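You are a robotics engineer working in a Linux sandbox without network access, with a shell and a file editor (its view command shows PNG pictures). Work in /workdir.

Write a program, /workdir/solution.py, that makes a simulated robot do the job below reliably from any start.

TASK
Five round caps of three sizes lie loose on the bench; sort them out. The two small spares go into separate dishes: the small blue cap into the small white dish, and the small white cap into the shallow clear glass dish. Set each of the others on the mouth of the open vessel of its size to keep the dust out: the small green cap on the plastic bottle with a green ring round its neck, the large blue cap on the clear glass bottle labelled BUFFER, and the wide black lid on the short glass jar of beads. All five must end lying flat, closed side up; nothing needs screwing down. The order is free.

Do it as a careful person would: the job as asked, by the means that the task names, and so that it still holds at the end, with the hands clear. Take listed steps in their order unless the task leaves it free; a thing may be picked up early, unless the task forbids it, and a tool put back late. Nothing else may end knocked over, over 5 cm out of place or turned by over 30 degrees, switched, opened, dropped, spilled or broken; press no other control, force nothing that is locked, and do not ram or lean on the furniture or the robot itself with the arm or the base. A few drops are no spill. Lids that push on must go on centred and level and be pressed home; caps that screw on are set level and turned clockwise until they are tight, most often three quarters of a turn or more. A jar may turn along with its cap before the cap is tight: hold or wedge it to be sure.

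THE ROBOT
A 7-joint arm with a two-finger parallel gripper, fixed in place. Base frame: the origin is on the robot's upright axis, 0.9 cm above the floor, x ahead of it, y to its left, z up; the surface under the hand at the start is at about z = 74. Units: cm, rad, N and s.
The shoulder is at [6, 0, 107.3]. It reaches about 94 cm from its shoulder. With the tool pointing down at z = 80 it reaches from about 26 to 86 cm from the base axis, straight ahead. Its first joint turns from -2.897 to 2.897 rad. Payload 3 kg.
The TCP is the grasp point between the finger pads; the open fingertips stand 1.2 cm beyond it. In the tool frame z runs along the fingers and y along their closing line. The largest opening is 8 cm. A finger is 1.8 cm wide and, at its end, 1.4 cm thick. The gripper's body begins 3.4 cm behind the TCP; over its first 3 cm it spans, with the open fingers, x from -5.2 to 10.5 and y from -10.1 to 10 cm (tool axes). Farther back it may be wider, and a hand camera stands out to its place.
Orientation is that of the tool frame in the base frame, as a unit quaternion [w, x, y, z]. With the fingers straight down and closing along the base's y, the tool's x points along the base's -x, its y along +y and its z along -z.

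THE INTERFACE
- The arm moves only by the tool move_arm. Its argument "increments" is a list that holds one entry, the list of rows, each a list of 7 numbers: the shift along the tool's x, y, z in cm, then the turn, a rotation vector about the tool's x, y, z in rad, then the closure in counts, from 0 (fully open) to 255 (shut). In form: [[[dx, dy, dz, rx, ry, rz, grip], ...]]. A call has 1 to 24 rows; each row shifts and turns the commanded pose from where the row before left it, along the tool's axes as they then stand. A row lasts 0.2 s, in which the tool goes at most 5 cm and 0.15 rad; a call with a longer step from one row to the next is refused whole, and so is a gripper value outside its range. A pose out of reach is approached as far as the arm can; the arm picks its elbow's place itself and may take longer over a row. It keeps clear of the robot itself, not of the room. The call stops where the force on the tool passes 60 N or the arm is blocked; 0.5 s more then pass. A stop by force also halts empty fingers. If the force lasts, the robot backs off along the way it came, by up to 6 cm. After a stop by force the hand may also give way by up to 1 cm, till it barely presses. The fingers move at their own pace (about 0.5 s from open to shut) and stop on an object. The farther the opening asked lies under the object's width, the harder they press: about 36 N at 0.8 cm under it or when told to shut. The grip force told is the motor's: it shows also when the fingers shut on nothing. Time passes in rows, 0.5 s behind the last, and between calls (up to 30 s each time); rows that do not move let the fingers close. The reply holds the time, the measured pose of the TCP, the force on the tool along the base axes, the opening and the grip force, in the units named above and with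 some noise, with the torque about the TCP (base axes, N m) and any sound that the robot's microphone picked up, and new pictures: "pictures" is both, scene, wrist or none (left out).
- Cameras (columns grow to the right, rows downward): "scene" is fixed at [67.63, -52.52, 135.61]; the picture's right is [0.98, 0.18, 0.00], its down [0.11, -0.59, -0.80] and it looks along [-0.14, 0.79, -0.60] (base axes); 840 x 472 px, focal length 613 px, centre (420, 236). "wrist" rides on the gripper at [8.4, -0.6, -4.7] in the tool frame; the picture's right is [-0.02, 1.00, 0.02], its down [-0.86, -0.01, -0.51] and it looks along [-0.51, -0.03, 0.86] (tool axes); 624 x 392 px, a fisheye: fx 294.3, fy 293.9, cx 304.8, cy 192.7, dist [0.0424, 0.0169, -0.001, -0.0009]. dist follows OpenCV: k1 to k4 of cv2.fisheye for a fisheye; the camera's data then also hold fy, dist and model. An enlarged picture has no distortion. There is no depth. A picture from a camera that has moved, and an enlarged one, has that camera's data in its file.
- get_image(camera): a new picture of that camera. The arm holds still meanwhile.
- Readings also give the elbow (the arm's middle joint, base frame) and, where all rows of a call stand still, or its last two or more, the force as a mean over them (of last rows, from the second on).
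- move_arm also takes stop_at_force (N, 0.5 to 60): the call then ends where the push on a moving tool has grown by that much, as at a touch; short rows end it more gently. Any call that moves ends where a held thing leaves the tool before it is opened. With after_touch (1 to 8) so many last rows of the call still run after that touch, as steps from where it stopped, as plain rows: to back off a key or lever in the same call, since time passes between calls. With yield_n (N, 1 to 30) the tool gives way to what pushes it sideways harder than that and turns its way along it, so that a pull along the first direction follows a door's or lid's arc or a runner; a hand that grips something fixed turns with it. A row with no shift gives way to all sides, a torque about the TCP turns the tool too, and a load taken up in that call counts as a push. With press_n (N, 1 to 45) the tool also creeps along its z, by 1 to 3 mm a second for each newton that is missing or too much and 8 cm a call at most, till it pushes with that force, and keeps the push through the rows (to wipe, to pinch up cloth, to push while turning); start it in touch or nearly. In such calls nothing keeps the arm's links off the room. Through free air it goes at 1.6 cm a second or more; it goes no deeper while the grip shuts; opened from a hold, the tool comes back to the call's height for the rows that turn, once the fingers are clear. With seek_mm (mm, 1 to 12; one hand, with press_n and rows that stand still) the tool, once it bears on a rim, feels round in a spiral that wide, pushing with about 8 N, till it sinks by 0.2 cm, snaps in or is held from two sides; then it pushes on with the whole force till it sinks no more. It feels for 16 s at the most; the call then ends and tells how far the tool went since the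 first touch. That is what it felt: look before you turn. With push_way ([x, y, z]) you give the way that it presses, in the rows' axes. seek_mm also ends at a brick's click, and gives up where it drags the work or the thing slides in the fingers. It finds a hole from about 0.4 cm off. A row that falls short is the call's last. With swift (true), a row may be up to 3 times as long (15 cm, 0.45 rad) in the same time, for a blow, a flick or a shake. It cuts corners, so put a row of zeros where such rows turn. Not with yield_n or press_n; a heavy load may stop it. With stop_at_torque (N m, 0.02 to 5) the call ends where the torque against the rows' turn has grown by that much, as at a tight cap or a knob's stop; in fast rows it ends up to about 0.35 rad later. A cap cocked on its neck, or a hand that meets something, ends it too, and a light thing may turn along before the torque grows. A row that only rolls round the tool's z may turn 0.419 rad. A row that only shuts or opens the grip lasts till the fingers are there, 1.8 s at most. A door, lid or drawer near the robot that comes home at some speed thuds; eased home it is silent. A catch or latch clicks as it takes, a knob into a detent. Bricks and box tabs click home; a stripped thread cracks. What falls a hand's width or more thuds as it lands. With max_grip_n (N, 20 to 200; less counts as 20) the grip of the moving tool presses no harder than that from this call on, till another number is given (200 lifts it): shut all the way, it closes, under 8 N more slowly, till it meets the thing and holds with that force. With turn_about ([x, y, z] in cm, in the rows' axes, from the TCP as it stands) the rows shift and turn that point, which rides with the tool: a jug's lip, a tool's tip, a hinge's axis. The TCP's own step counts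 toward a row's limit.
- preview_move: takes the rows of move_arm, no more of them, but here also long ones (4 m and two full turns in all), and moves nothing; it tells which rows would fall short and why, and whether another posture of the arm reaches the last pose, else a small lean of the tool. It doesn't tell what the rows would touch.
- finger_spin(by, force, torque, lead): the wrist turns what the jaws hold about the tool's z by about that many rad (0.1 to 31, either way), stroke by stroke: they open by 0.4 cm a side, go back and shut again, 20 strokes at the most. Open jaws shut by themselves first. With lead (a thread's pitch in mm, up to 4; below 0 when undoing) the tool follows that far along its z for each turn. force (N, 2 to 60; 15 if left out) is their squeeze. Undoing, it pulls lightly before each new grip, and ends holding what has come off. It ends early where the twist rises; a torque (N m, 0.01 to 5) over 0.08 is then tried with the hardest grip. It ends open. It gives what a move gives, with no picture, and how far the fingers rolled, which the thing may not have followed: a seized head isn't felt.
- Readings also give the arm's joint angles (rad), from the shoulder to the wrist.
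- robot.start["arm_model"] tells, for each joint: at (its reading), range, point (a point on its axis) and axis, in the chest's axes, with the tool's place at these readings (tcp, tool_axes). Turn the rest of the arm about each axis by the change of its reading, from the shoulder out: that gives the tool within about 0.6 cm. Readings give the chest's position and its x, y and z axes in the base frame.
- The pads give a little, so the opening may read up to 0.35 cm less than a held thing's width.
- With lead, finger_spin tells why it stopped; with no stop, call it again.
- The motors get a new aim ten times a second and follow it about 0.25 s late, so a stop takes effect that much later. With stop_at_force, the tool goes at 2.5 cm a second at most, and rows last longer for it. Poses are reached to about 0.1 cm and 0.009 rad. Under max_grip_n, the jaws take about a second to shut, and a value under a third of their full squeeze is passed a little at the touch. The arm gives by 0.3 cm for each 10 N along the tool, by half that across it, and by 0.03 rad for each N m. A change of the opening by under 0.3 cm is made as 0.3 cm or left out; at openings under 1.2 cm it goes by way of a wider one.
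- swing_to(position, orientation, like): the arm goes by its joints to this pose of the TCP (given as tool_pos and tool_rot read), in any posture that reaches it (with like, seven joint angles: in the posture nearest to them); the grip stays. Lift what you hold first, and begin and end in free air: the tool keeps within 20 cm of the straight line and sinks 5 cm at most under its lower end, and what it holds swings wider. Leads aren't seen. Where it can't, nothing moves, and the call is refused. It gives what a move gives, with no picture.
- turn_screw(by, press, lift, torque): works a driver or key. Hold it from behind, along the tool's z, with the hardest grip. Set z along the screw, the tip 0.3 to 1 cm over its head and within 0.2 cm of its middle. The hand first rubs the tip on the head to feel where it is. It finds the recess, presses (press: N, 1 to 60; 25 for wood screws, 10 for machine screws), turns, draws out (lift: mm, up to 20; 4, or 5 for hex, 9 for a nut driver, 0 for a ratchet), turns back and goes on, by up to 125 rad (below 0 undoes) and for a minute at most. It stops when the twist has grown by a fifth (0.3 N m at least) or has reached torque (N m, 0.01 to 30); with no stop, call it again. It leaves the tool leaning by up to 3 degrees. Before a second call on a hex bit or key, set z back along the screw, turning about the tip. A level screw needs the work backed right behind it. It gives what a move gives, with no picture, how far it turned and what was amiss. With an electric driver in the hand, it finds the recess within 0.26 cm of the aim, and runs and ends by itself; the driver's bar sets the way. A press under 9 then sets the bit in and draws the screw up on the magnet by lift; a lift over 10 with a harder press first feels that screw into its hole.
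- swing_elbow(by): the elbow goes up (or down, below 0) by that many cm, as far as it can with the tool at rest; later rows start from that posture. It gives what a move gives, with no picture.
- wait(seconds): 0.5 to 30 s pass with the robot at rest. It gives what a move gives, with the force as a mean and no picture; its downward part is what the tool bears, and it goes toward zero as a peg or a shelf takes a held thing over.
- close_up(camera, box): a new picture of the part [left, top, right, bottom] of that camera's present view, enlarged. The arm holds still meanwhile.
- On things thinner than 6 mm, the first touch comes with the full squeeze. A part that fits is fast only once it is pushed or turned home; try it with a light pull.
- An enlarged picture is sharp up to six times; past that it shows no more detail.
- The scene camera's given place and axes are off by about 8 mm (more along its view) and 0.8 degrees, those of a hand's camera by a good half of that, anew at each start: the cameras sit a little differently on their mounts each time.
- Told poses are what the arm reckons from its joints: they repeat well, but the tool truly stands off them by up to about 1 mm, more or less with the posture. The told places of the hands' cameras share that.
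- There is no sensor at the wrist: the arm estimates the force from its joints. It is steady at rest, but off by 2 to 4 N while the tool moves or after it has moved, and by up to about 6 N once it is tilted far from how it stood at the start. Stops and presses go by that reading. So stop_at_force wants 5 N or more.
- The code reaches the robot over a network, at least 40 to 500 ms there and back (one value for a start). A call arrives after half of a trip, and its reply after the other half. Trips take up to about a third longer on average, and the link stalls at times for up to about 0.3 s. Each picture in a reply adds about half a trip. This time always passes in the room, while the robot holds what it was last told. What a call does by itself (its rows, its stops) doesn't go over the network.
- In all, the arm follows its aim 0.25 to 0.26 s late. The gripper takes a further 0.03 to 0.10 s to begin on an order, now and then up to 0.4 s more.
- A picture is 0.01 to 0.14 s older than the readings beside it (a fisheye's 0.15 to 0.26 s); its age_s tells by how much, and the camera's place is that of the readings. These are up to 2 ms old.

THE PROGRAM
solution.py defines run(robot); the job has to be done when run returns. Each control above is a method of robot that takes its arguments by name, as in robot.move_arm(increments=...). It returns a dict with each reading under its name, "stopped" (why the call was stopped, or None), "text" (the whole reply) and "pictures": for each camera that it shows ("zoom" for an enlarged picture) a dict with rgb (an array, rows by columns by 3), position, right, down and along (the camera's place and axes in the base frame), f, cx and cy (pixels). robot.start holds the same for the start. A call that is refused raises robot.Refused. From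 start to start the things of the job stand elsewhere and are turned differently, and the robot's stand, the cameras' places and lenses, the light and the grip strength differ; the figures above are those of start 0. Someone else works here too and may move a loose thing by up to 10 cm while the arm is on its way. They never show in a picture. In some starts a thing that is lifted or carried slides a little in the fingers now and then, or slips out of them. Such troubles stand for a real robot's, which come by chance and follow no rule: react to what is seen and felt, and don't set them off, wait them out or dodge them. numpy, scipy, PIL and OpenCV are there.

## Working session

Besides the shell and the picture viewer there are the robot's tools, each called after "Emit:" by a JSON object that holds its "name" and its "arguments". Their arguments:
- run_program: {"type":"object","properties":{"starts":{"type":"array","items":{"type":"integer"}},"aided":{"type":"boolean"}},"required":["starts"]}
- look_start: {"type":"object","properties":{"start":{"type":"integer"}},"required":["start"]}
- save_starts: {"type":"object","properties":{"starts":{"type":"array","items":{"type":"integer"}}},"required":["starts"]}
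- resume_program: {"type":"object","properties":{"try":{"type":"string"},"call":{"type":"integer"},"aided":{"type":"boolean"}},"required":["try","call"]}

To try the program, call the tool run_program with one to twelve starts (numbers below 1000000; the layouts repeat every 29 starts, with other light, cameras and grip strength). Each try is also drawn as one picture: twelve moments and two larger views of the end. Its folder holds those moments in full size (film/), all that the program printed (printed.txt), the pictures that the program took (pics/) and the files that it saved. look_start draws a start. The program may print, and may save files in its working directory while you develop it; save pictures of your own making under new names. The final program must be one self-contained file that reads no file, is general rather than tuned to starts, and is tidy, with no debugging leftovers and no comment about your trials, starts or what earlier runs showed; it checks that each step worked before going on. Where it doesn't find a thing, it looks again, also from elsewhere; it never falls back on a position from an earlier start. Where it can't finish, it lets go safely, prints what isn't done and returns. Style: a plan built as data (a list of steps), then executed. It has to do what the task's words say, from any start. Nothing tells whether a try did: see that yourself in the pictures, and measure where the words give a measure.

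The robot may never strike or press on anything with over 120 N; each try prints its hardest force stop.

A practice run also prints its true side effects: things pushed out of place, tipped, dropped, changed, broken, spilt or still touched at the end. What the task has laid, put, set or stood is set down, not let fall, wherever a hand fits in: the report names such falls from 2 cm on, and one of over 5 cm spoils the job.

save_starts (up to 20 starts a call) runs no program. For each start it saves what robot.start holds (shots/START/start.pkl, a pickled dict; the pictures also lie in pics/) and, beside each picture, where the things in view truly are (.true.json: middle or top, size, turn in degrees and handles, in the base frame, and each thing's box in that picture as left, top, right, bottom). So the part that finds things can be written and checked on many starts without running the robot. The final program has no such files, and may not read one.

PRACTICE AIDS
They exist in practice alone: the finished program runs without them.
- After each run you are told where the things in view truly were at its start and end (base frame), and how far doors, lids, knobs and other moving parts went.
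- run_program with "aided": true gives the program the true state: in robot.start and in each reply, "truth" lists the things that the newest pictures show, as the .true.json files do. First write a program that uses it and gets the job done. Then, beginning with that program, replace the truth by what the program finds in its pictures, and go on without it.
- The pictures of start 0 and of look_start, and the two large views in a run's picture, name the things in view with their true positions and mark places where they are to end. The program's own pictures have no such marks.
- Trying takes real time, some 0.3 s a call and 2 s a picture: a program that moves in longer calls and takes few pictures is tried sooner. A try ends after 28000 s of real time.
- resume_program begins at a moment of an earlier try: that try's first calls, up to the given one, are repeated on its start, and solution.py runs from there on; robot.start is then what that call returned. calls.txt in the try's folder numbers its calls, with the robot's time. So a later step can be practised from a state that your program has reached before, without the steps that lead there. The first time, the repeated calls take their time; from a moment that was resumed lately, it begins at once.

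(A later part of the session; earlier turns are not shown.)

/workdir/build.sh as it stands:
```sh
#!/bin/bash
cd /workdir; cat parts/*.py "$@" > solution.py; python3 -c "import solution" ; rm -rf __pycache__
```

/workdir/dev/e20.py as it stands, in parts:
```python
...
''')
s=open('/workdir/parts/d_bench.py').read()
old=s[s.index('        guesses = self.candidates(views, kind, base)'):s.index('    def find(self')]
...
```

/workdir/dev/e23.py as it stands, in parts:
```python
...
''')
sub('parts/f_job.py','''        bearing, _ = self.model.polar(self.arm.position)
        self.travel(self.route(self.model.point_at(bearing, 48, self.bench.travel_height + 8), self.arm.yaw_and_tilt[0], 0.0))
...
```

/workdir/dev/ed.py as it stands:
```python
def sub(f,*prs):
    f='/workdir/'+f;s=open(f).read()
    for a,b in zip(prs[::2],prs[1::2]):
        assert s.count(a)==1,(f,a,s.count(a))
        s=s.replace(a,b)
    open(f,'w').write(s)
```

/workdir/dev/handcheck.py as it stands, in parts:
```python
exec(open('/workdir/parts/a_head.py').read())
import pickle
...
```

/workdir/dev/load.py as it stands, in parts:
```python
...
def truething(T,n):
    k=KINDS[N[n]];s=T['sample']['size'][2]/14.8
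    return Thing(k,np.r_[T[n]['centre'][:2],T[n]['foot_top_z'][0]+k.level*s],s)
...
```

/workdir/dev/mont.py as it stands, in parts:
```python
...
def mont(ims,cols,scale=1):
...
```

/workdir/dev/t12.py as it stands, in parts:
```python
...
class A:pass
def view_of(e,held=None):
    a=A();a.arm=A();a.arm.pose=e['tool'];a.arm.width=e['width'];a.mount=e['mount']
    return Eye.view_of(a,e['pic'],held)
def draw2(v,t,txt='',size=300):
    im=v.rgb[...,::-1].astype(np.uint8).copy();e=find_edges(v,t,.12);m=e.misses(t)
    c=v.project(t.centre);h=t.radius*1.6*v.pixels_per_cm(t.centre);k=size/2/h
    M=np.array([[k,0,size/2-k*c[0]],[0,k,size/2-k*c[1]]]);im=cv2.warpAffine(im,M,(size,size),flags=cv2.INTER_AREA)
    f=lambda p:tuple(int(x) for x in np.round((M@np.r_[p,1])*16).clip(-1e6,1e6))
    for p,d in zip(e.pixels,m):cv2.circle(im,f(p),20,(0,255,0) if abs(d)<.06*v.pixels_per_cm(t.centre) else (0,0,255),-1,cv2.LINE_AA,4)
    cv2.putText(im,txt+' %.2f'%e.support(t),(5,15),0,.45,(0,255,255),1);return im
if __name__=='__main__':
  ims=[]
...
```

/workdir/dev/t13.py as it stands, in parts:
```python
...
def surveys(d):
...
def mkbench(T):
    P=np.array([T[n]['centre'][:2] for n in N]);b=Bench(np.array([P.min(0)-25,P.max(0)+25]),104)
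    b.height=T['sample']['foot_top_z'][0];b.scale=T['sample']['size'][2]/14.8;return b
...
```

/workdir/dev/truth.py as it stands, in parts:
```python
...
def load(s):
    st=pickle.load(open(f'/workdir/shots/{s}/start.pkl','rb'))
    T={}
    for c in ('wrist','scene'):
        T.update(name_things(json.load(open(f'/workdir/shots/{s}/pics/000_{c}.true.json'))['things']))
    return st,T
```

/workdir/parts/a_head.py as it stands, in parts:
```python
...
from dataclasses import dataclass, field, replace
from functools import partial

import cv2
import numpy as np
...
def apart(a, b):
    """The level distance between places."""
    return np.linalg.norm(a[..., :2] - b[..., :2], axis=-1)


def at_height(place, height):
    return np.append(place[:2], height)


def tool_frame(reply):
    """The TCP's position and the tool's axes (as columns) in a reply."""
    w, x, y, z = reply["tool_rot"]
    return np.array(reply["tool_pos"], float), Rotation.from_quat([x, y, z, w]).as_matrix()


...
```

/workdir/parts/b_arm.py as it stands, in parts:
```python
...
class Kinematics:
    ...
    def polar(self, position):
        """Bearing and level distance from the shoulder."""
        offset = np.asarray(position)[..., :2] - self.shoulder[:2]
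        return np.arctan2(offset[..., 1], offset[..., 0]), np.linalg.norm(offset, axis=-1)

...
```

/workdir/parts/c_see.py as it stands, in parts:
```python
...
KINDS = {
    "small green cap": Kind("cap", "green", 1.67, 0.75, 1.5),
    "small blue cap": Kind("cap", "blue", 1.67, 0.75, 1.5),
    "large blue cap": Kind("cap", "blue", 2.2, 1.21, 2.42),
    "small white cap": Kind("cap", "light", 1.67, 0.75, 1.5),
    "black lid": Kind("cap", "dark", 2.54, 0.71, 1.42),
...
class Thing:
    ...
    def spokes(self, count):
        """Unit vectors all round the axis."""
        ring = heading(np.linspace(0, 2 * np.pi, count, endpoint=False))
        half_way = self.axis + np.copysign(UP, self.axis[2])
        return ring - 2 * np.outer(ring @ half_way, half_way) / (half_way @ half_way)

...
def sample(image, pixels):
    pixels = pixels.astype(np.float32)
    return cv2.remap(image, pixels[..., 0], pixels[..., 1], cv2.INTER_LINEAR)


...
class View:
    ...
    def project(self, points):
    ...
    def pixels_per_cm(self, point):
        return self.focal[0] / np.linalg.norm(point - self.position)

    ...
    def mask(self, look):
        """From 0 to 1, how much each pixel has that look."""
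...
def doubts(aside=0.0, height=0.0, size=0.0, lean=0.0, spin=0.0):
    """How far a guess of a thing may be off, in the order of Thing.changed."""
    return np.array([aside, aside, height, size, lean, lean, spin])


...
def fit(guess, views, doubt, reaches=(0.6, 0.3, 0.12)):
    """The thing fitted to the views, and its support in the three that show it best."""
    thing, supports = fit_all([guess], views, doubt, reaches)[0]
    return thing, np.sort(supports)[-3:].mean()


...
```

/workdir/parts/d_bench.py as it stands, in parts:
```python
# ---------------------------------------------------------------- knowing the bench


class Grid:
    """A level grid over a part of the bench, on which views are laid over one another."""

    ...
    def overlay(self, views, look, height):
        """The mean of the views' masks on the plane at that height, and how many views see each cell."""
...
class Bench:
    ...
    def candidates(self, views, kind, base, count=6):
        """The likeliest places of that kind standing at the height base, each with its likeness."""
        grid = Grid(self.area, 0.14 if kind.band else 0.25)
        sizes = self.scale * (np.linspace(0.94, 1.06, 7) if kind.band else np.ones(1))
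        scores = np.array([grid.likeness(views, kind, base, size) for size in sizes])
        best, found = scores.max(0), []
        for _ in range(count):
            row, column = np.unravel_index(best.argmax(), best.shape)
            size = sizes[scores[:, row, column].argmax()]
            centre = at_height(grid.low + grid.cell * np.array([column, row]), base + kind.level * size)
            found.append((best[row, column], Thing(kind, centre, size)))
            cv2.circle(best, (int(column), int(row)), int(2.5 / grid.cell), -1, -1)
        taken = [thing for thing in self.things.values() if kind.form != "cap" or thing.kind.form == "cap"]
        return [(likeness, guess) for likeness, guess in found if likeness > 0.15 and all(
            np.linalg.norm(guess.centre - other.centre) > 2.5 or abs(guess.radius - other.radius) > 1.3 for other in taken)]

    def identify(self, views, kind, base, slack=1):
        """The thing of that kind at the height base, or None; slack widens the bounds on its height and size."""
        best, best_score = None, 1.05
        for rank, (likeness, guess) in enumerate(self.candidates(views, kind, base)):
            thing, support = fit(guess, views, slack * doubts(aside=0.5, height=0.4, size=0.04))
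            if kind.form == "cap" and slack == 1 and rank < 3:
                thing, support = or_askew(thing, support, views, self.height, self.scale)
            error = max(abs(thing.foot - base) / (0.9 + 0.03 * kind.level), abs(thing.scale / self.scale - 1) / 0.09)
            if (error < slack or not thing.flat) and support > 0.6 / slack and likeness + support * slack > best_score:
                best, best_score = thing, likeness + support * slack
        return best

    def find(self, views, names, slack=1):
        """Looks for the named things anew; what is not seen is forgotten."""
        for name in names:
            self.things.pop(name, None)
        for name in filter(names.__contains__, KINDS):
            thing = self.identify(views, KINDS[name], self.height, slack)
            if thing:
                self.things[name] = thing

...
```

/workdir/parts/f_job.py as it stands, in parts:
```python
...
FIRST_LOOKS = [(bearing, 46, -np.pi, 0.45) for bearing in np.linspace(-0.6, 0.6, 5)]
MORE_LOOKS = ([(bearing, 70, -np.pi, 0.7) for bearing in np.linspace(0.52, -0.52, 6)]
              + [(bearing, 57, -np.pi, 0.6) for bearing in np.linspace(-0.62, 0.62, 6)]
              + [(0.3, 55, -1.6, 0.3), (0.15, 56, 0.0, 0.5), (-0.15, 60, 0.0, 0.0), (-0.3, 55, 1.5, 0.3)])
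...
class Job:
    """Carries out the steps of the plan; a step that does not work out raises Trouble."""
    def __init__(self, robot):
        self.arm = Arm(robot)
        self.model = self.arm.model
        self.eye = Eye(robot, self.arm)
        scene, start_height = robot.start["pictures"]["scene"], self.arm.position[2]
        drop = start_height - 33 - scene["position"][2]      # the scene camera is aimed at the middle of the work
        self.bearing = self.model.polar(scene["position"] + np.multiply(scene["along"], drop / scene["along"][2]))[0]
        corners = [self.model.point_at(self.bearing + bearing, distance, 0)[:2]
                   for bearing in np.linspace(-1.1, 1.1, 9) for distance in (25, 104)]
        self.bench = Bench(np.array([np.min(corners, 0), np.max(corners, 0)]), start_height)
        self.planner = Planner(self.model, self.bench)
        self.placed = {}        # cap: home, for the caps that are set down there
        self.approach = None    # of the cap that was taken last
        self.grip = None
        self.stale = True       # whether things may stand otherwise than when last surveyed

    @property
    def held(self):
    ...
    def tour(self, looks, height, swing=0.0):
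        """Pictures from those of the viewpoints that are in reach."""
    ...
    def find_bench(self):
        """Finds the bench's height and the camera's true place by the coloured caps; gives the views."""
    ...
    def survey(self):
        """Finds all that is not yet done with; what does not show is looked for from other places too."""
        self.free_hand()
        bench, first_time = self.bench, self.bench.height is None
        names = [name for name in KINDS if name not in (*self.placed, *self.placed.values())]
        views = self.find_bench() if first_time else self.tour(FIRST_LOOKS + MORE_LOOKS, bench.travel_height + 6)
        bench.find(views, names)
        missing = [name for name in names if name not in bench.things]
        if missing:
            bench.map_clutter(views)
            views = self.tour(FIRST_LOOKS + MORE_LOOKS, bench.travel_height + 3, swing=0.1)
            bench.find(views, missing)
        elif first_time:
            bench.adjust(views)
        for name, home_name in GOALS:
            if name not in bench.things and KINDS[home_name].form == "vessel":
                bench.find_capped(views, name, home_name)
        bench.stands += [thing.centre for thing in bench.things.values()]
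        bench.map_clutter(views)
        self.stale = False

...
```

View /workdir/runs/021_start2005/film.png

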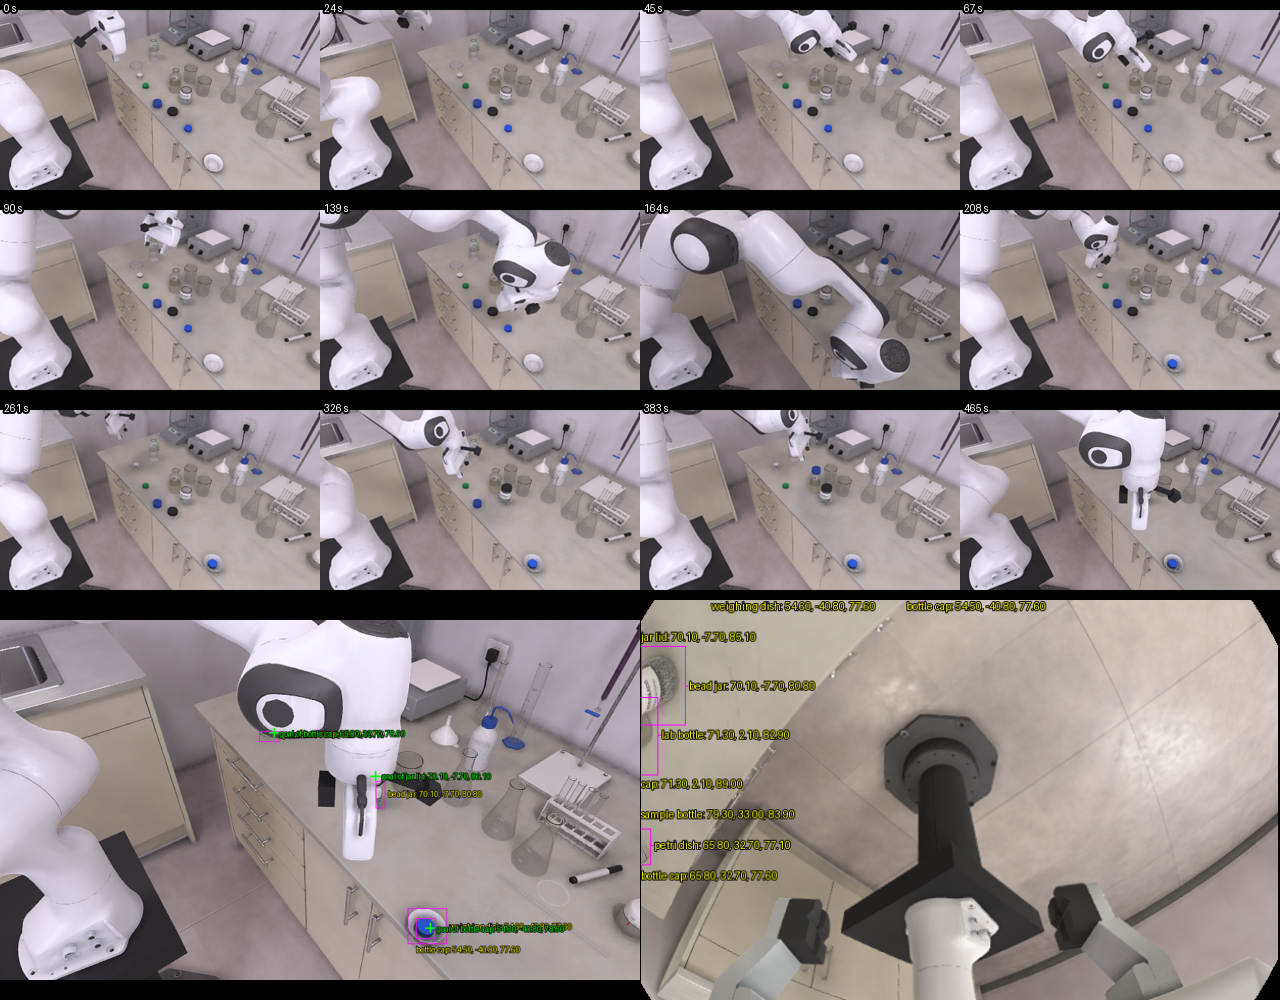

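View /workdir/dev/m1.png

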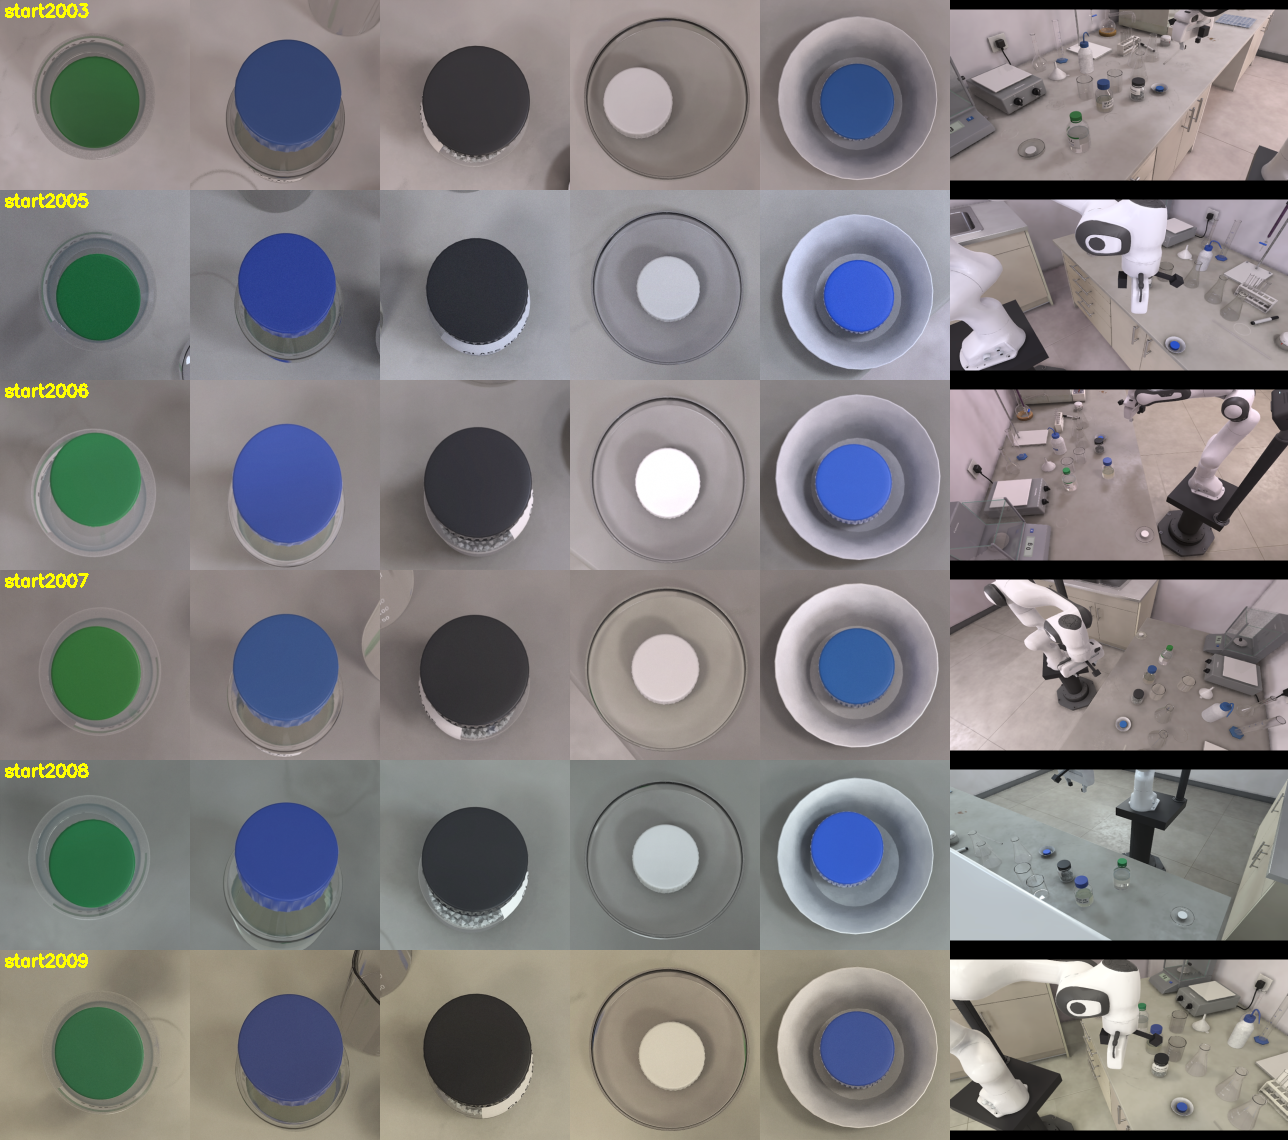

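```bash
cd /workdir; ls runs/021_start2007/pics | head -8; cat runs/021_start2007/pics/$(ls runs/021_start2007/pics | grep wrist.json | sed -n 3p) | tr -d ' \n' | cut -c1-700; echo; sed -n 1,5p runs/021_start2007/calls.txt | cut -c1-200
```

```text
000_scene.json
000_scene.png
000_wrist.json
000_wrist.png
002_wrist.json
002_wrist.png
008_wrist.json
008_wrist.png
{"position":[52.48,22.25,132.18],"right":[0.5108,-0.8589,-0.0358],"down":[-0.8381,-0.5068,0.2014],"along":[-0.1912,-0.0729,-0.9789],"f":289.6,"cx":304.9,"cy":202.9,"fy":289.2,"dist":[0.0322,0.0113,-0.0,-0.0008],"model":"fisheye","age_s":0.229}

1 1.1 s wait
2 1.2 s get_image
3 1.4 s preview_move
4 6.8 s move_arm
5 10.6 s move_arm
```

Emit:
{"name": "save_starts", "arguments": {"starts": [2007]}}

```text
shots/2007: start.pkl, pics/000_scene.true.json, pics/000_wrist.true.json
```

```bash
cd /workdir/dev; cat > rp.py <<'E'
# replays the first survey of an unaided try from its saved pictures
exec(open('t12.py').read().split("if __name__")[0])
import json,pickle
def pics(d):
    for f in sorted(glob.glob(f'/workdir/runs/{d}/pics/*_wrist.json'),key=lambda f:int(f.split('/')[-1].split('_')[0]))[1:]:
        P=json.load(open(f));P['rgb']=cv2.imread(f[:-4]+'png')[...,::-1];yield P
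def replay(d):
    st=pickle.load(open(f'/workdir/shots/{d.split("start")[1]}/start.pkl','rb'));r=A();r.start=st;j=Job(r);it=pics(d)
    ax=lambda P:np.array([P['right'],P['down'],P['along']],float).T
    W=st['pictures']['wrist'];p0,R0=tool_frame(st)
    def look(held=None):
        P=next(it);R=Rotation.from_matrix(ax(P)@ax(W).T@R0);p=P['position']-R.as_matrix()@(R0.T@(W['position']-p0));x,y,z,w=R.as_quat()
        j.arm.reply=dict(tool_pos=p,tool_rot=[w,x,y,z],width=8.0);return j.eye.view_of(P,None)
    j.eye.look=look;j.travel=lambda r:0;j.route=lambda *a:0;j.arm.can_follow=lambda r:True;j.free_hand=lambda:0
    return j
if __name__=='__main__':
    for d in sys.argv[1:]:
        j=replay(d);V=j.find_bench();b=j.bench;print(d,'height %.2f scale %.3f'%(b.height,b.scale),j.eye.mount);b.find(V,list(KINDS));ims=[]
        for n,k in KINDS.items():
            if n in b.things:continue
            print('missing',n)
            for l,g in b.candidates(V,k,b.height):
                f,s=fit(g,V,doubts(aside=.5,height=.4,size=.04));print('  %.2f'%l,f.centre,'sup %.2f foot %.2f s %.3f'%(s,f.foot-b.height,f.scale/b.scale))
E
python3 rp.py 021_start2007
```

```text
021_start2007 height 86.45 scale 1.131 [ 0.1   0.5  -0.47 -0.    0.    0.  ]
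missing glass dish
  0.22 [-1.29 70.7  87.75] sup 0.76 foot -0.18 s 1.051
```

```bash
cd /workdir/dev; cat > t17.py <<'E'
exec(open('t13.py').read().split("\nif __name__")[0])
for d in sys.argv[1:]:
    try:V,T=next(surveys(d))
    except Exception:continue
    if len(V)<18:continue
    b=mkbench(T);o=f'{d:12s}'
    for n in list(N)[:5]:b.things[N[n]]=truething(T,n)
    for n in list(N)[5:]:
        true,false=(0,0),(0,0);k=KINDS[N[n]]
        for l,g in b.candidates(V,k,b.height):
            f,s=fit(g,V,doubts(aside=.5,height=.4,size=.04));err=max(abs(f.foot-b.height)/(.9+.03*k.level),abs(f.scale/b.scale-1)/.09)
            if apart(f.centre,np.array(T[n]['centre']))<1:true=(l,s,err)
            elif err<1 and s>.5 and l+s>sum(false):false=(l,s)
        b.things[N[n]]=truething(T,n)
        o+=f' | {n} '+' '.join('%.2f'%x for x in true)+(' F %.2f %.2f'%false if false[0] else '')
    print(o,flush=True)
E
A=$(ls ../runs | grep -E "^0(1[5689]|20)"); (python3 t17.py $(echo "$A" | awk 'NR%2') > /tmp/a.txt 2>&1 & python3 t17.py $(echo "$A" | awk 'NR%2==0') > /tmp/b.txt 2>&1; wait; cat /tmp/a.txt /tmp/b.txt | sed 's/0\./\./g'); cat > t15.py <<'E'
exec(open('rp.py').read().split("\nif __name__")[0])
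j=replay('021_start2007');V=j.find_bench();b=j.bench;V2=j.tour(FIRST_LOOKS+MORE_LOOKS,0);k=KINDS['glass dish'];print(j.bearing);ims=[]
for W in (V,V2):
    l,g=b.candidates(W,k,b.height)[0];f,s=fit(g,W,doubts(aside=.5,height=.4,size=.04));print(l,s,f.centre,j.model.polar(f.centre))
    im,c=Grid(np.array([f.centre[:2]-10,f.centre[:2]+10]),.14).overlay(W,'faint',f.centre[2]);ims.append(cv2.resize(np.dstack([im*255]*3).astype(np.uint8),(220,220)))
    ims+=[draw2(v,f,'',220) for v in sorted(W,key=lambda v:-v.pixels_per_cm(f.centre))[:10:2]]
cv2.imwrite('m1.png',mont(ims,6))
E
python3 t15.py
```

```text
016_start1   | dish .67 1.00 .14 | petri .71 1.00 .27 | sample .75 1.00 .06 | buffer .50 .98 .07 F .30 .82 | jar .70 1.00 .10
016_start14  | dish .50 .99 .09 | petri .65 .99 .25 | sample .73 .97 .06 | buffer .65 .99 .09 | jar .45 .99 .04
016_start7   | dish .58 1.00 .06 | petri .72 1.00 .31 | sample .80 .99 .04 | buffer .56 .99 .02 F .19 .79 | jar .67 1.00 .01
018_start1   | dish .67 1.00 .10 F .29 .51 | petri .70 1.00 .26 | sample .74 .99 .06 | buffer .53 .99 .04 F .28 .81 | jar .71 1.00 .08
018_start14  | dish .49 1.00 .12 | petri .66 .99 .26 | sample .72 .99 .07 | buffer .62 .98 .11 | jar .43 .99 .06
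018_start2   | dish .54 1.00 .03 | petri .45 .99 .30 | sample .58 .98 .09 | buffer .64 1.00 .11 | jar .56 .99 .04
019_start11  | dish .62 1.00 .05 | petri .52 .96 .37 | sample .67 .99 .15 | buffer .62 1.00 .07 | jar .69 .99 .06
019_start18  | dish .47 .99 .08 F .26 .53 | petri .61 .99 .15 | sample .87 .97 .04 | buffer .76 1.00 .10 F .18 .98 | jar .69 .98 .02
020_start11  | dish .62 1.00 .09 | petri .50 .97 .38 | sample .66 1.00 .13 | buffer .60 1.00 .10 | jar .67 .99 .10
020_start22  | dish .47 1.00 .05 | petri .71 .99 .28 | sample .67 .99 .04 | buffer .49 .97 .03 F .15 .79 | jar .44 .98 .02
020_start26  | dish .62 1.00 .06 F .27 .68 | petri .66 1.00 .22 | sample .64 .96 .01 | buffer .71 1.00 .09 F .29 .96 | jar .71 1.00 .04
016_start12  | dish .55 1.00 .08 | petri .60 .98 .32 | sample .60 .98 .07 | buffer .67 1.00 .07 | jar .44 .99 .03
016_start2   | dish .54 1.00 .02 | petri .47 .99 .30 | sample .59 .97 .09 | buffer .64 .99 .13 | jar .58 .99 .06
016_start8   | dish .55 1.00 .05 | petri .71 1.00 .20 | sample .75 1.00 .03 | buffer .76 1.00 .08 F .30 .80 | jar .64 .97 .01
018_start12  | dish .56 1.00 .02 | petri .59 .97 .32 | sample .59 .97 .05 | buffer .68 .99 .05 | jar .50 .99 .03
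018_start17  | dish .47 1.00 .11 | petri .63 .99 .29 | sample .78 .98 .04 | buffer .72 1.00 .12 | jar .34 .98 .08
018_start4   | dish .42 .93 .05 | petri .56 .99 .25 | sample .47 1.00 .08 | buffer .69 1.00 .03 | jar .61 1.00 .03
019_start16  | dish .51 .97 .04 F .30 .54 | petri .72 1.00 .21 | sample .52 .95 .06 | buffer .63 .97 .07 | jar .66 1.00 .03
019_start19  | dish .45 1.00 .10 | petri .73 1.00 .25 | sample .76 .98 .06 | buffer .47 .98 .10 | jar .63 .98 .02
020_start21  | dish .51 1.00 .04 | petri .74 1.00 .21 | sample .81 .98 .06 | buffer .67 .98 .06 | jar .69 1.00 .02
020_start23  | dish .63 1.00 .08 F .28 .53 | petri .52 .94 .30 | sample .78 1.00 .01 | buffer .51 .97 .07 | jar .51 .96 .02
020_start28  | dish .63 1.00 .02 | petri .64 .99 .22 | sample .72 .99 .07 | buffer .72 1.00 .05 | jar .67 1.00 .02
1.0195471317965248
0.21601292 0.7630718954248366 [-1.29 70.7  87.75] (np.float64(1.6734497960013546), np.float64(71.0788577153873))
0.30363542 0.7788461538461537 [-1.29 70.7  87.71] (np.float64(1.6734546552649565), np.float64(71.0777195953111))
```

View /workdir/dev/m1.png

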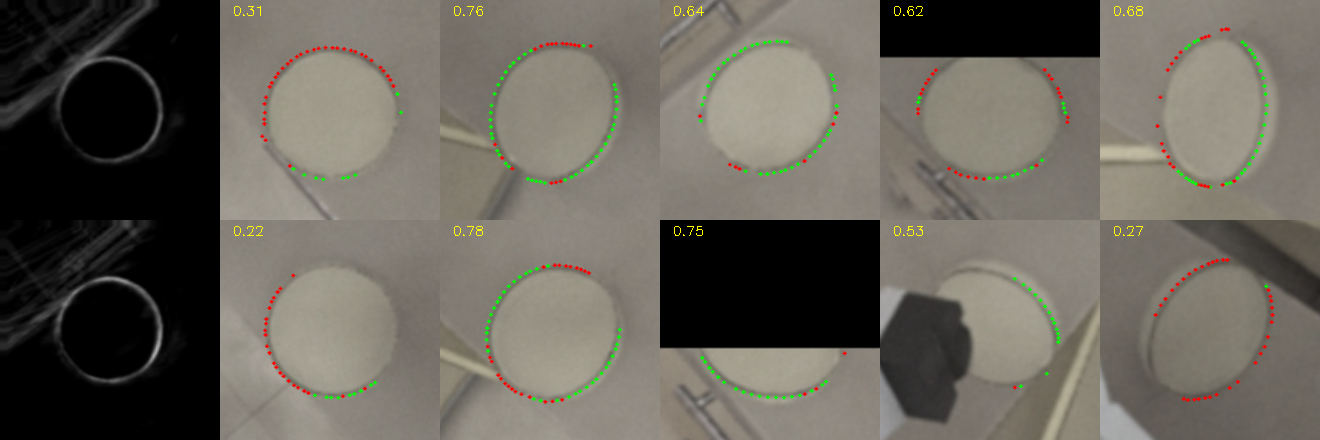

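```bash
cd /workdir/dev; grep -H "TRUTH MOVED" ../runs/*/out.txt | grep -v 019_ | cut -c9-120 | head -20; cat > t17.py <<'E'
exec(open('t13.py').read().split("\nif __name__")[0])
src=open('/workdir/parts/d_bench.py').read().replace('likeness > 0.15','likeness > 0.05');exec(src)
for d in sys.argv[1:]:
    try:V,T=next(surveys(d))
    except Exception:continue
    if len(V)<18:continue
    b=mkbench(T);o=f'{d:12s}'
    for n in list(N)[:6]+['sample']:b.things[N[n]]=truething(T,n)
    for n in ('petri','buffer'):
        k=KINDS[N[n]];o+=' | '+n
        for l,g in b.candidates(V,k,b.height):
            f,s=fit(g,V,doubts(aside=.5,height=.4,size=.04));err=max(abs(f.foot-b.height)/(.9+.03*k.level),abs(f.scale/b.scale-1)/.09)
            near=min(T,key=lambda k:apart(np.array(T[k]['centre']),f.centre))
            if apart(f.centre,np.array(T[n]['centre']))>1 and err<1 and s>.4:o+=' [%s %.2f %.2f dz %.2f s %.3f]'%(near[:9],l,s,f.foot-b.height,f.scale/b.scale)
    print(o,flush=True)
E
A=$(ls ../runs | grep -E "^0(1[689]|20)"); (python3 t17.py $(echo "$A" | awk 'NR%2') > /tmp/a.txt 2>&1 & python3 t17.py $(echo "$A" | awk 'NR%2==0') > /tmp/b.txt 2>&1; wait; cat /tmp/a.txt /tmp/b.txt | sed 's/0\./\./g' | cut -c1-220)
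```

```text
010_start0/out.txt:   TRUTH MOVED blue [67.8, 9.5, 93.9] [81.9, -8.8, 93.9] 0
010_start0/out.txt:   TRUTH MOVED blue [81.9, -8.8, 93.8] [81.9, -3.0, 93.9] 0
010_start0/out.txt:   TRUTH MOVED white [35.5, 42.8, 94.4] [20.6, 51.3, 94.3] 0
010_start0/out.txt:   TRUTH MOVED white [20.6, 51.3, 94.3] [26.5, 51.3, 94.4] 0
010_start0/out.txt:   TRUTH MOVED lid [59.7, 16.2, 94.4] [64.8, 17.9, 94.4] 1
010_start0/out.txt:   TRUTH MOVED lid [64.8, 17.9, 94.4] [67.5, 18.7, 94.3] 0
010_start0/out.txt:   TRUTH MOVED lid [67.5, 18.7, 94.4] [73.5, 18.8, 94.3] 0
010_start0/out.txt:   TRUTH MOVED large [53.0, 47.9, 93.8] [58.4, 59.1, 93.8] 0
010_start0/out.txt:   TRUTH MOVED large [58.4, 59.1, 93.8] [60.1, 53.4, 93.8] 0
010_start0/out.txt:   TRUTH MOVED large [60.2, 53.4, 86.5] [60.9, 53.7, 86.5] 0
010_start0/out.txt:   TRUTH MOVED buffer [60.2, 53.4, 80.3] [60.9, 53.7, 80.3] 0
010_start0/out.txt:   TRUTH MOVED green [42.1, 35.0, 94.4] [38.2, 60.0, 94.5] 0
010_start0/out.txt:   TRUTH MOVED green [38.2, 60.0, 94.5] [41.9, 64.8, 94.6] 0
010_start12/out.txt:   TRUTH MOVED blue [43.6, 28.0, 103.9] [63.2, 14.3, 103.8] 0
010_start12/out.txt:   TRUTH MOVED blue [63.2, 14.3, 103.8] [68.8, 12.4, 103.7] 0
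012_start12/out.txt:   TRUTH MOVED blue [42.6, 29.1, 84.3] [43.3, 29.2, 84.3] 90
012_start3/out.txt:   TRUTH MOVED white [26.6, 61.0, 75.8] [26.5, 60.4, 75.9] 7
012_start3/out.txt:   TRUTH MOVED white [26.5, 60.4, 75.9] [26.3, 59.7, 75.9] 7
012_start3/out.txt:   TRUTH MOVED white [26.3, 59.7, 75.9] [26.2, 59.0, 75.9] 6
012_start3/out.txt:   TRUTH MOVED white [26.1, 59.1, 95.4] [23.8, 66.8, 95.5] 5
016_start1   | petri [lab beake .09 .45 dz -.10 s 1.061] | buffer [conical f .30 .82 dz .08 s 1.008] [conical f .26 .78 dz .04 s 1.008] [conical f .26 .76 dz .12 s 1.004]
016_start14  | petri | buffer
016_start7   | petri [wash bott .10 .48 dz -.08 s 1.035] | buffer [conical f .19 .79 dz -.61 s 1.025] [conical f .17 .78 dz .26 s .942]
018_start1   | petri [test tube .11 .41 dz -.18 s .976] [lab beake .09 .43 dz .12 s 1.056] | buffer [conical f .28 .81 dz .08 s 1.014] [conical f .27 .80 dz .15 s 1.005] [conical f .26 .77 dz .11 s 1.008]
018_start14  | petri | buffer
018_start2   | petri | buffer
019_start11  | petri [wash bott .09 .48 dz -.52 s .931] [funnel[66 .08 .65 dz -.88 s .999] | buffer [wash bott .11 .42 dz -.65 s 1.050]
019_start18  | petri [funnel[77 .12 .49 dz -.30 s .973] [sample .09 .41 dz -.22 s 1.024] | buffer [conical f .21 .81 dz .44 s 1.053] [conical f .19 .96 dz .48 s 1.052] [conical f .18 .98 dz .49 s 1.051] [sample .11 .43 d
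020_start11  | petri [wash bott .09 .46 dz -.31 s .945] | buffer [funnel[66 .11 .44 dz -.49 s .955] [wash bott .10 .41 dz -.76 s 1.061]
020_start22  | petri | buffer [conical f .15 .79 dz .23 s .984] [conical f .14 .88 dz .36 s .971] [conical f .11 .63 dz .06 s 1.002]
020_start26  | petri [funnel[82 .12 .51 dz -.58 s 1.049] [funnel[82 .08 .41 dz -.03 s .962] | buffer [conical f .29 .96 dz -.22 s 1.078] [conical f .24 .97 dz -.17 s 1.074] [conical f .11 .54 dz -.48 s 1.076] [conical f 
016_start12  | petri [jar .10 .45 dz -.21 s .927] | buffer
016_start2   | petri [conical f .09 .43 dz .08 s 1.008] | buffer
016_start8   | petri | buffer [conical f .30 .80 dz 1.01 s .979] [conical f .29 .71 dz .83 s .996]
018_start12  | petri [jar .10 .44 dz -.10 s .917] | buffer
018_start17  | petri [funnel[64 .11 .42 dz -.64 s 1.011] | buffer
018_start4   | petri [test tube .09 .45 dz -.32 s .956] | buffer [conical f .11 .65 dz -.36 s 1.061] [conical f .10 .44 dz -.21 s .987] [stirring  .10 .44 dz -.07 s 1.041]
019_start16  | petri [test tube .09 .40 dz -.03 s .945] | buffer [conical f .15 .81 dz .45 s 1.009] [conical f .13 .98 dz .52 s 1.006]
019_start19  | petri [jar .09 .45 dz -.36 s .918] | buffer
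020_start21  | petri | buffer [sample .09 .42 dz -.07 s 1.053]
020_start23  | petri | buffer [conical f .14 .68 dz 1.11 s .981]
020_start28  | petri | buffer [conical f .13 .93 dz .63 s 1.053] [conical f .11 .96 dz .59 s 1.061] [conical f .10 .98 dz .62 s 1.055]
```

```bash
cd /workdir/dev; cat > t18.py <<'E'
import pickle,glob,numpy as np
n=0
for f in sorted(glob.glob('/workdir/runs/0*/log.pkl')):
    if '019_' in f:continue
    try:L=pickle.load(open(f,'rb'));L[0]['T']
    except Exception:continue
    n+=1;touched=set()
    for i,(a,b) in enumerate(zip(L,L[1:])):
        w=b['tag'].split()
        if w and w[0]=='check_grip':touched.add(last)
        if len(w)>1 and w[0]=='pinpoint' and w[1] in('green','blue','large','white','lid'):last=w[1]
        for k in ('green','blue','large','white','lid','dish','petri','sample','buffer','jar'):
            if k in a['T'] and k in b['T'] and k not in touched:
                d=np.array(b['T'][k]['centre'])-a['T'][k]['centre']
                if np.linalg.norm(d)>1.5 and abs(d[2])<.15 and b['T'][k]['foot_top_z'][0]<b['T']['jar']['foot_top_z'][0]+.2:print(f[14:-8],i,a['tag'],'->',b['tag'],k,d.round(1))
print(n)
E
python3 t18.py 2>&1 | tail -20; cat > t17.py <<'E'
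exec(open('t13.py').read().split("\nif __name__")[0])
def label(V,t,h):
    P=at_height(t.centre,t.foot+h*t.scale)+t.kind.girth*t.scale*t.spokes(24)
    tot=sum(sample(v.mask('light'),v.project(P)[None])[0] for v in V);c=sum(sample(v.usable,v.project(P)[None])[0] for v in V)
    return ndimage.uniform_filter1d(tot/np.maximum(c,3),4,mode='wrap').max()
for d in sys.argv[1:]:
    try:V,T=next(surveys(d))
    except Exception:continue
    if len(V)<18:continue
    t=truething(T,'buffer');H=(3,4,5,6);o=f'{d:12s} '+str(np.array([label(V,t,h) for h in H]))
    F=[[label(V,replace(t,centre=at_height(np.array(u['centre']),t.centre[2])),h) for h in H] for k,u in T.items() if 'flask' in k]
    print(o,np.max(F,0),flush=True)
E
A=$(ls ../runs | grep -E "^0(1[689]|20)"); (python3 t17.py $(echo "$A" | awk 'NR%2') > /tmp/a.txt 2>&1 & python3 t17.py $(echo "$A" | awk 'NR%2==0') > /tmp/b.txt 2>&1; wait; cat /tmp/a.txt /tmp/b.txt | sed 's/0\./\./g' | cut -c1-220)
```

```text
012_start3 46 pinpoint white -> go_over  green [ 14.8 -18.    0. ]
012_start3 48 pinpoint lid -> go_over  green [-14.8  18.    0. ]
012_start3 63 pinpoint green -> let_go  green [ 1.5 -0.1  0. ]
016_start2 25 pinpoint blue -> pinpoint blue dish [ 3.7 -3.8  0. ]
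016_start2 43 survey  -> survey  green [-5.1 -2.3  0. ]
36
016_start1   [.41 .7  .94 .82] [.53 .51 .65 .78]
016_start14  [.63 .67 .79 .81] [.56 .58 .72 .68]
016_start7   [.46 .83 .89 .84] [.56 .71 .85 .9 ]
018_start1   [.44 .71 .95 .87] [.56 .52 .64 .76]
018_start14  [.62 .66 .79 .82] [.56 .6  .72 .68]
018_start2   [.94 .79 .97 .96] [.53 .8  .92 .78]
019_start11  [.96 .85 .98 1.  ] [.48 .54 .68 .81]
019_start18  [.67 .77 .88 .83] [.57 .56 .59 .72]
020_start11  [.96 .84 .98 .99] [.48 .53 .67 .77]
020_start22  [.32 .81 .95 .69] [.54 .65 .61 .74]
020_start26  [.71 .88 .9  .85] [.69 .61 .77 .87]
016_start12  [.77 .79 .81 .92] [.56 .64 .76 .81]
016_start2   [.94 .78 .96 .97] [.54 .8  .93 .78]
016_start8   [.46 .79 .84 .6 ] [.62 .58 .67 .74]
018_start12  [.77 .79 .82 .91] [.58 .62 .76 .82]
018_start17  [.63 .77 .84 .9 ] [.47 .56 .72 .85]
018_start4   [.73 .79 .88 .78] [.69 .76 .82 .91]
019_start16  [.42 .8  .87 .79] [.65 .8  .79 .85]
019_start19  [.33 .67 .82 .82] [.51 .55 .67 .69]
020_start21  [.9  .76 .89 .94] [.57 .66 .74 .79]
020_start23  [.39 .68 .8  .84] [.51 .68 .82 .77]
020_start28  [.97 .77 .91 .98] [.54 .58 .6  .67]
```

```bash
cd /workdir/dev && cat > e24.py <<'E'
from ed import sub
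sub('parts/a_head.py','from functools import partial\n','from functools import partial\nfrom itertools import cycle\n')
sub('parts/d_bench.py','''knowing the bench

''','''knowing the bench

SURE, LIKELY = 1.3, 1.05      # scores of a find: its likeness plus the support of its outline

''','if likeness > 0.15 and all(','if likeness > 0.12 and all(',
'def identify(self, views, kind, base, slack=1):','def identify(self, views, kind, base, slack=1, least_score=LIKELY):',
'        best, best_score = None, 1.05\n','        best, best_score = None, least_score - 0.25 * (kind.colour == "faint")\n',
'def find(self, views, names, slack=1):','def find(self, views, names, **bounds):',
'self.identify(views, KINDS[name], self.height, slack)','self.identify(views, KINDS[name], self.height, **bounds)')
sub('parts/f_job.py','''        bench.find(views, names)
''','''        bench.find(views, names, least_score=SURE)
''','swing=0.1)','next(self.swings))',
'what does not show is looked for from other places too','what does not show clearly is looked for from other places too',
'''when last surveyed
''','''when last surveyed
        self.swings = cycle((0.1, -0.1, 0.25, -0.25))      # of the viewpoints, for looking again
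''')
E
python3 e24.py && cat > t15.py <<'E'
exec(open('rp.py').read().split("\nif __name__")[0])
j=replay('021_start2007');j.survey();print({n:t.centre.round(1).tolist() for n,t in j.bench.things.items()})
E
python3 t15.py && cd .. && ./build.sh && md5sum solution.py && cp solution.py dev/old/solution_v5.py && python3 -c "print([(n,n%29) for n in (3016,3019,3022,3026,3029,3031)])"
```

```text
{'small green cap': [20.7, 56.0, 87.4], 'small blue cap': [50.7, 30.2, 87.4], 'large blue cap': [31.7, 47.2, 87.8], 'small white cap': [16.7, 66.3, 87.2], 'black lid': [40.4, 37.9, 87.2], 'white dish': [71.1, 35.2, 88.8], 'plastic bottle': [32.0, 76.5, 101.5], 'buffer bottle': [45.5, 59.4, 101.0], 'bead jar': [57.9, 47.3, 94.7], 'glass dish': [-1.3, 70.7, 87.7]}
b05dcbeb0227aef87aeec3d88d61fd9e  solution.py
[(3016, 0), (3019, 3), (3022, 6), (3026, 10), (3029, 13), (3031, 15)]
```

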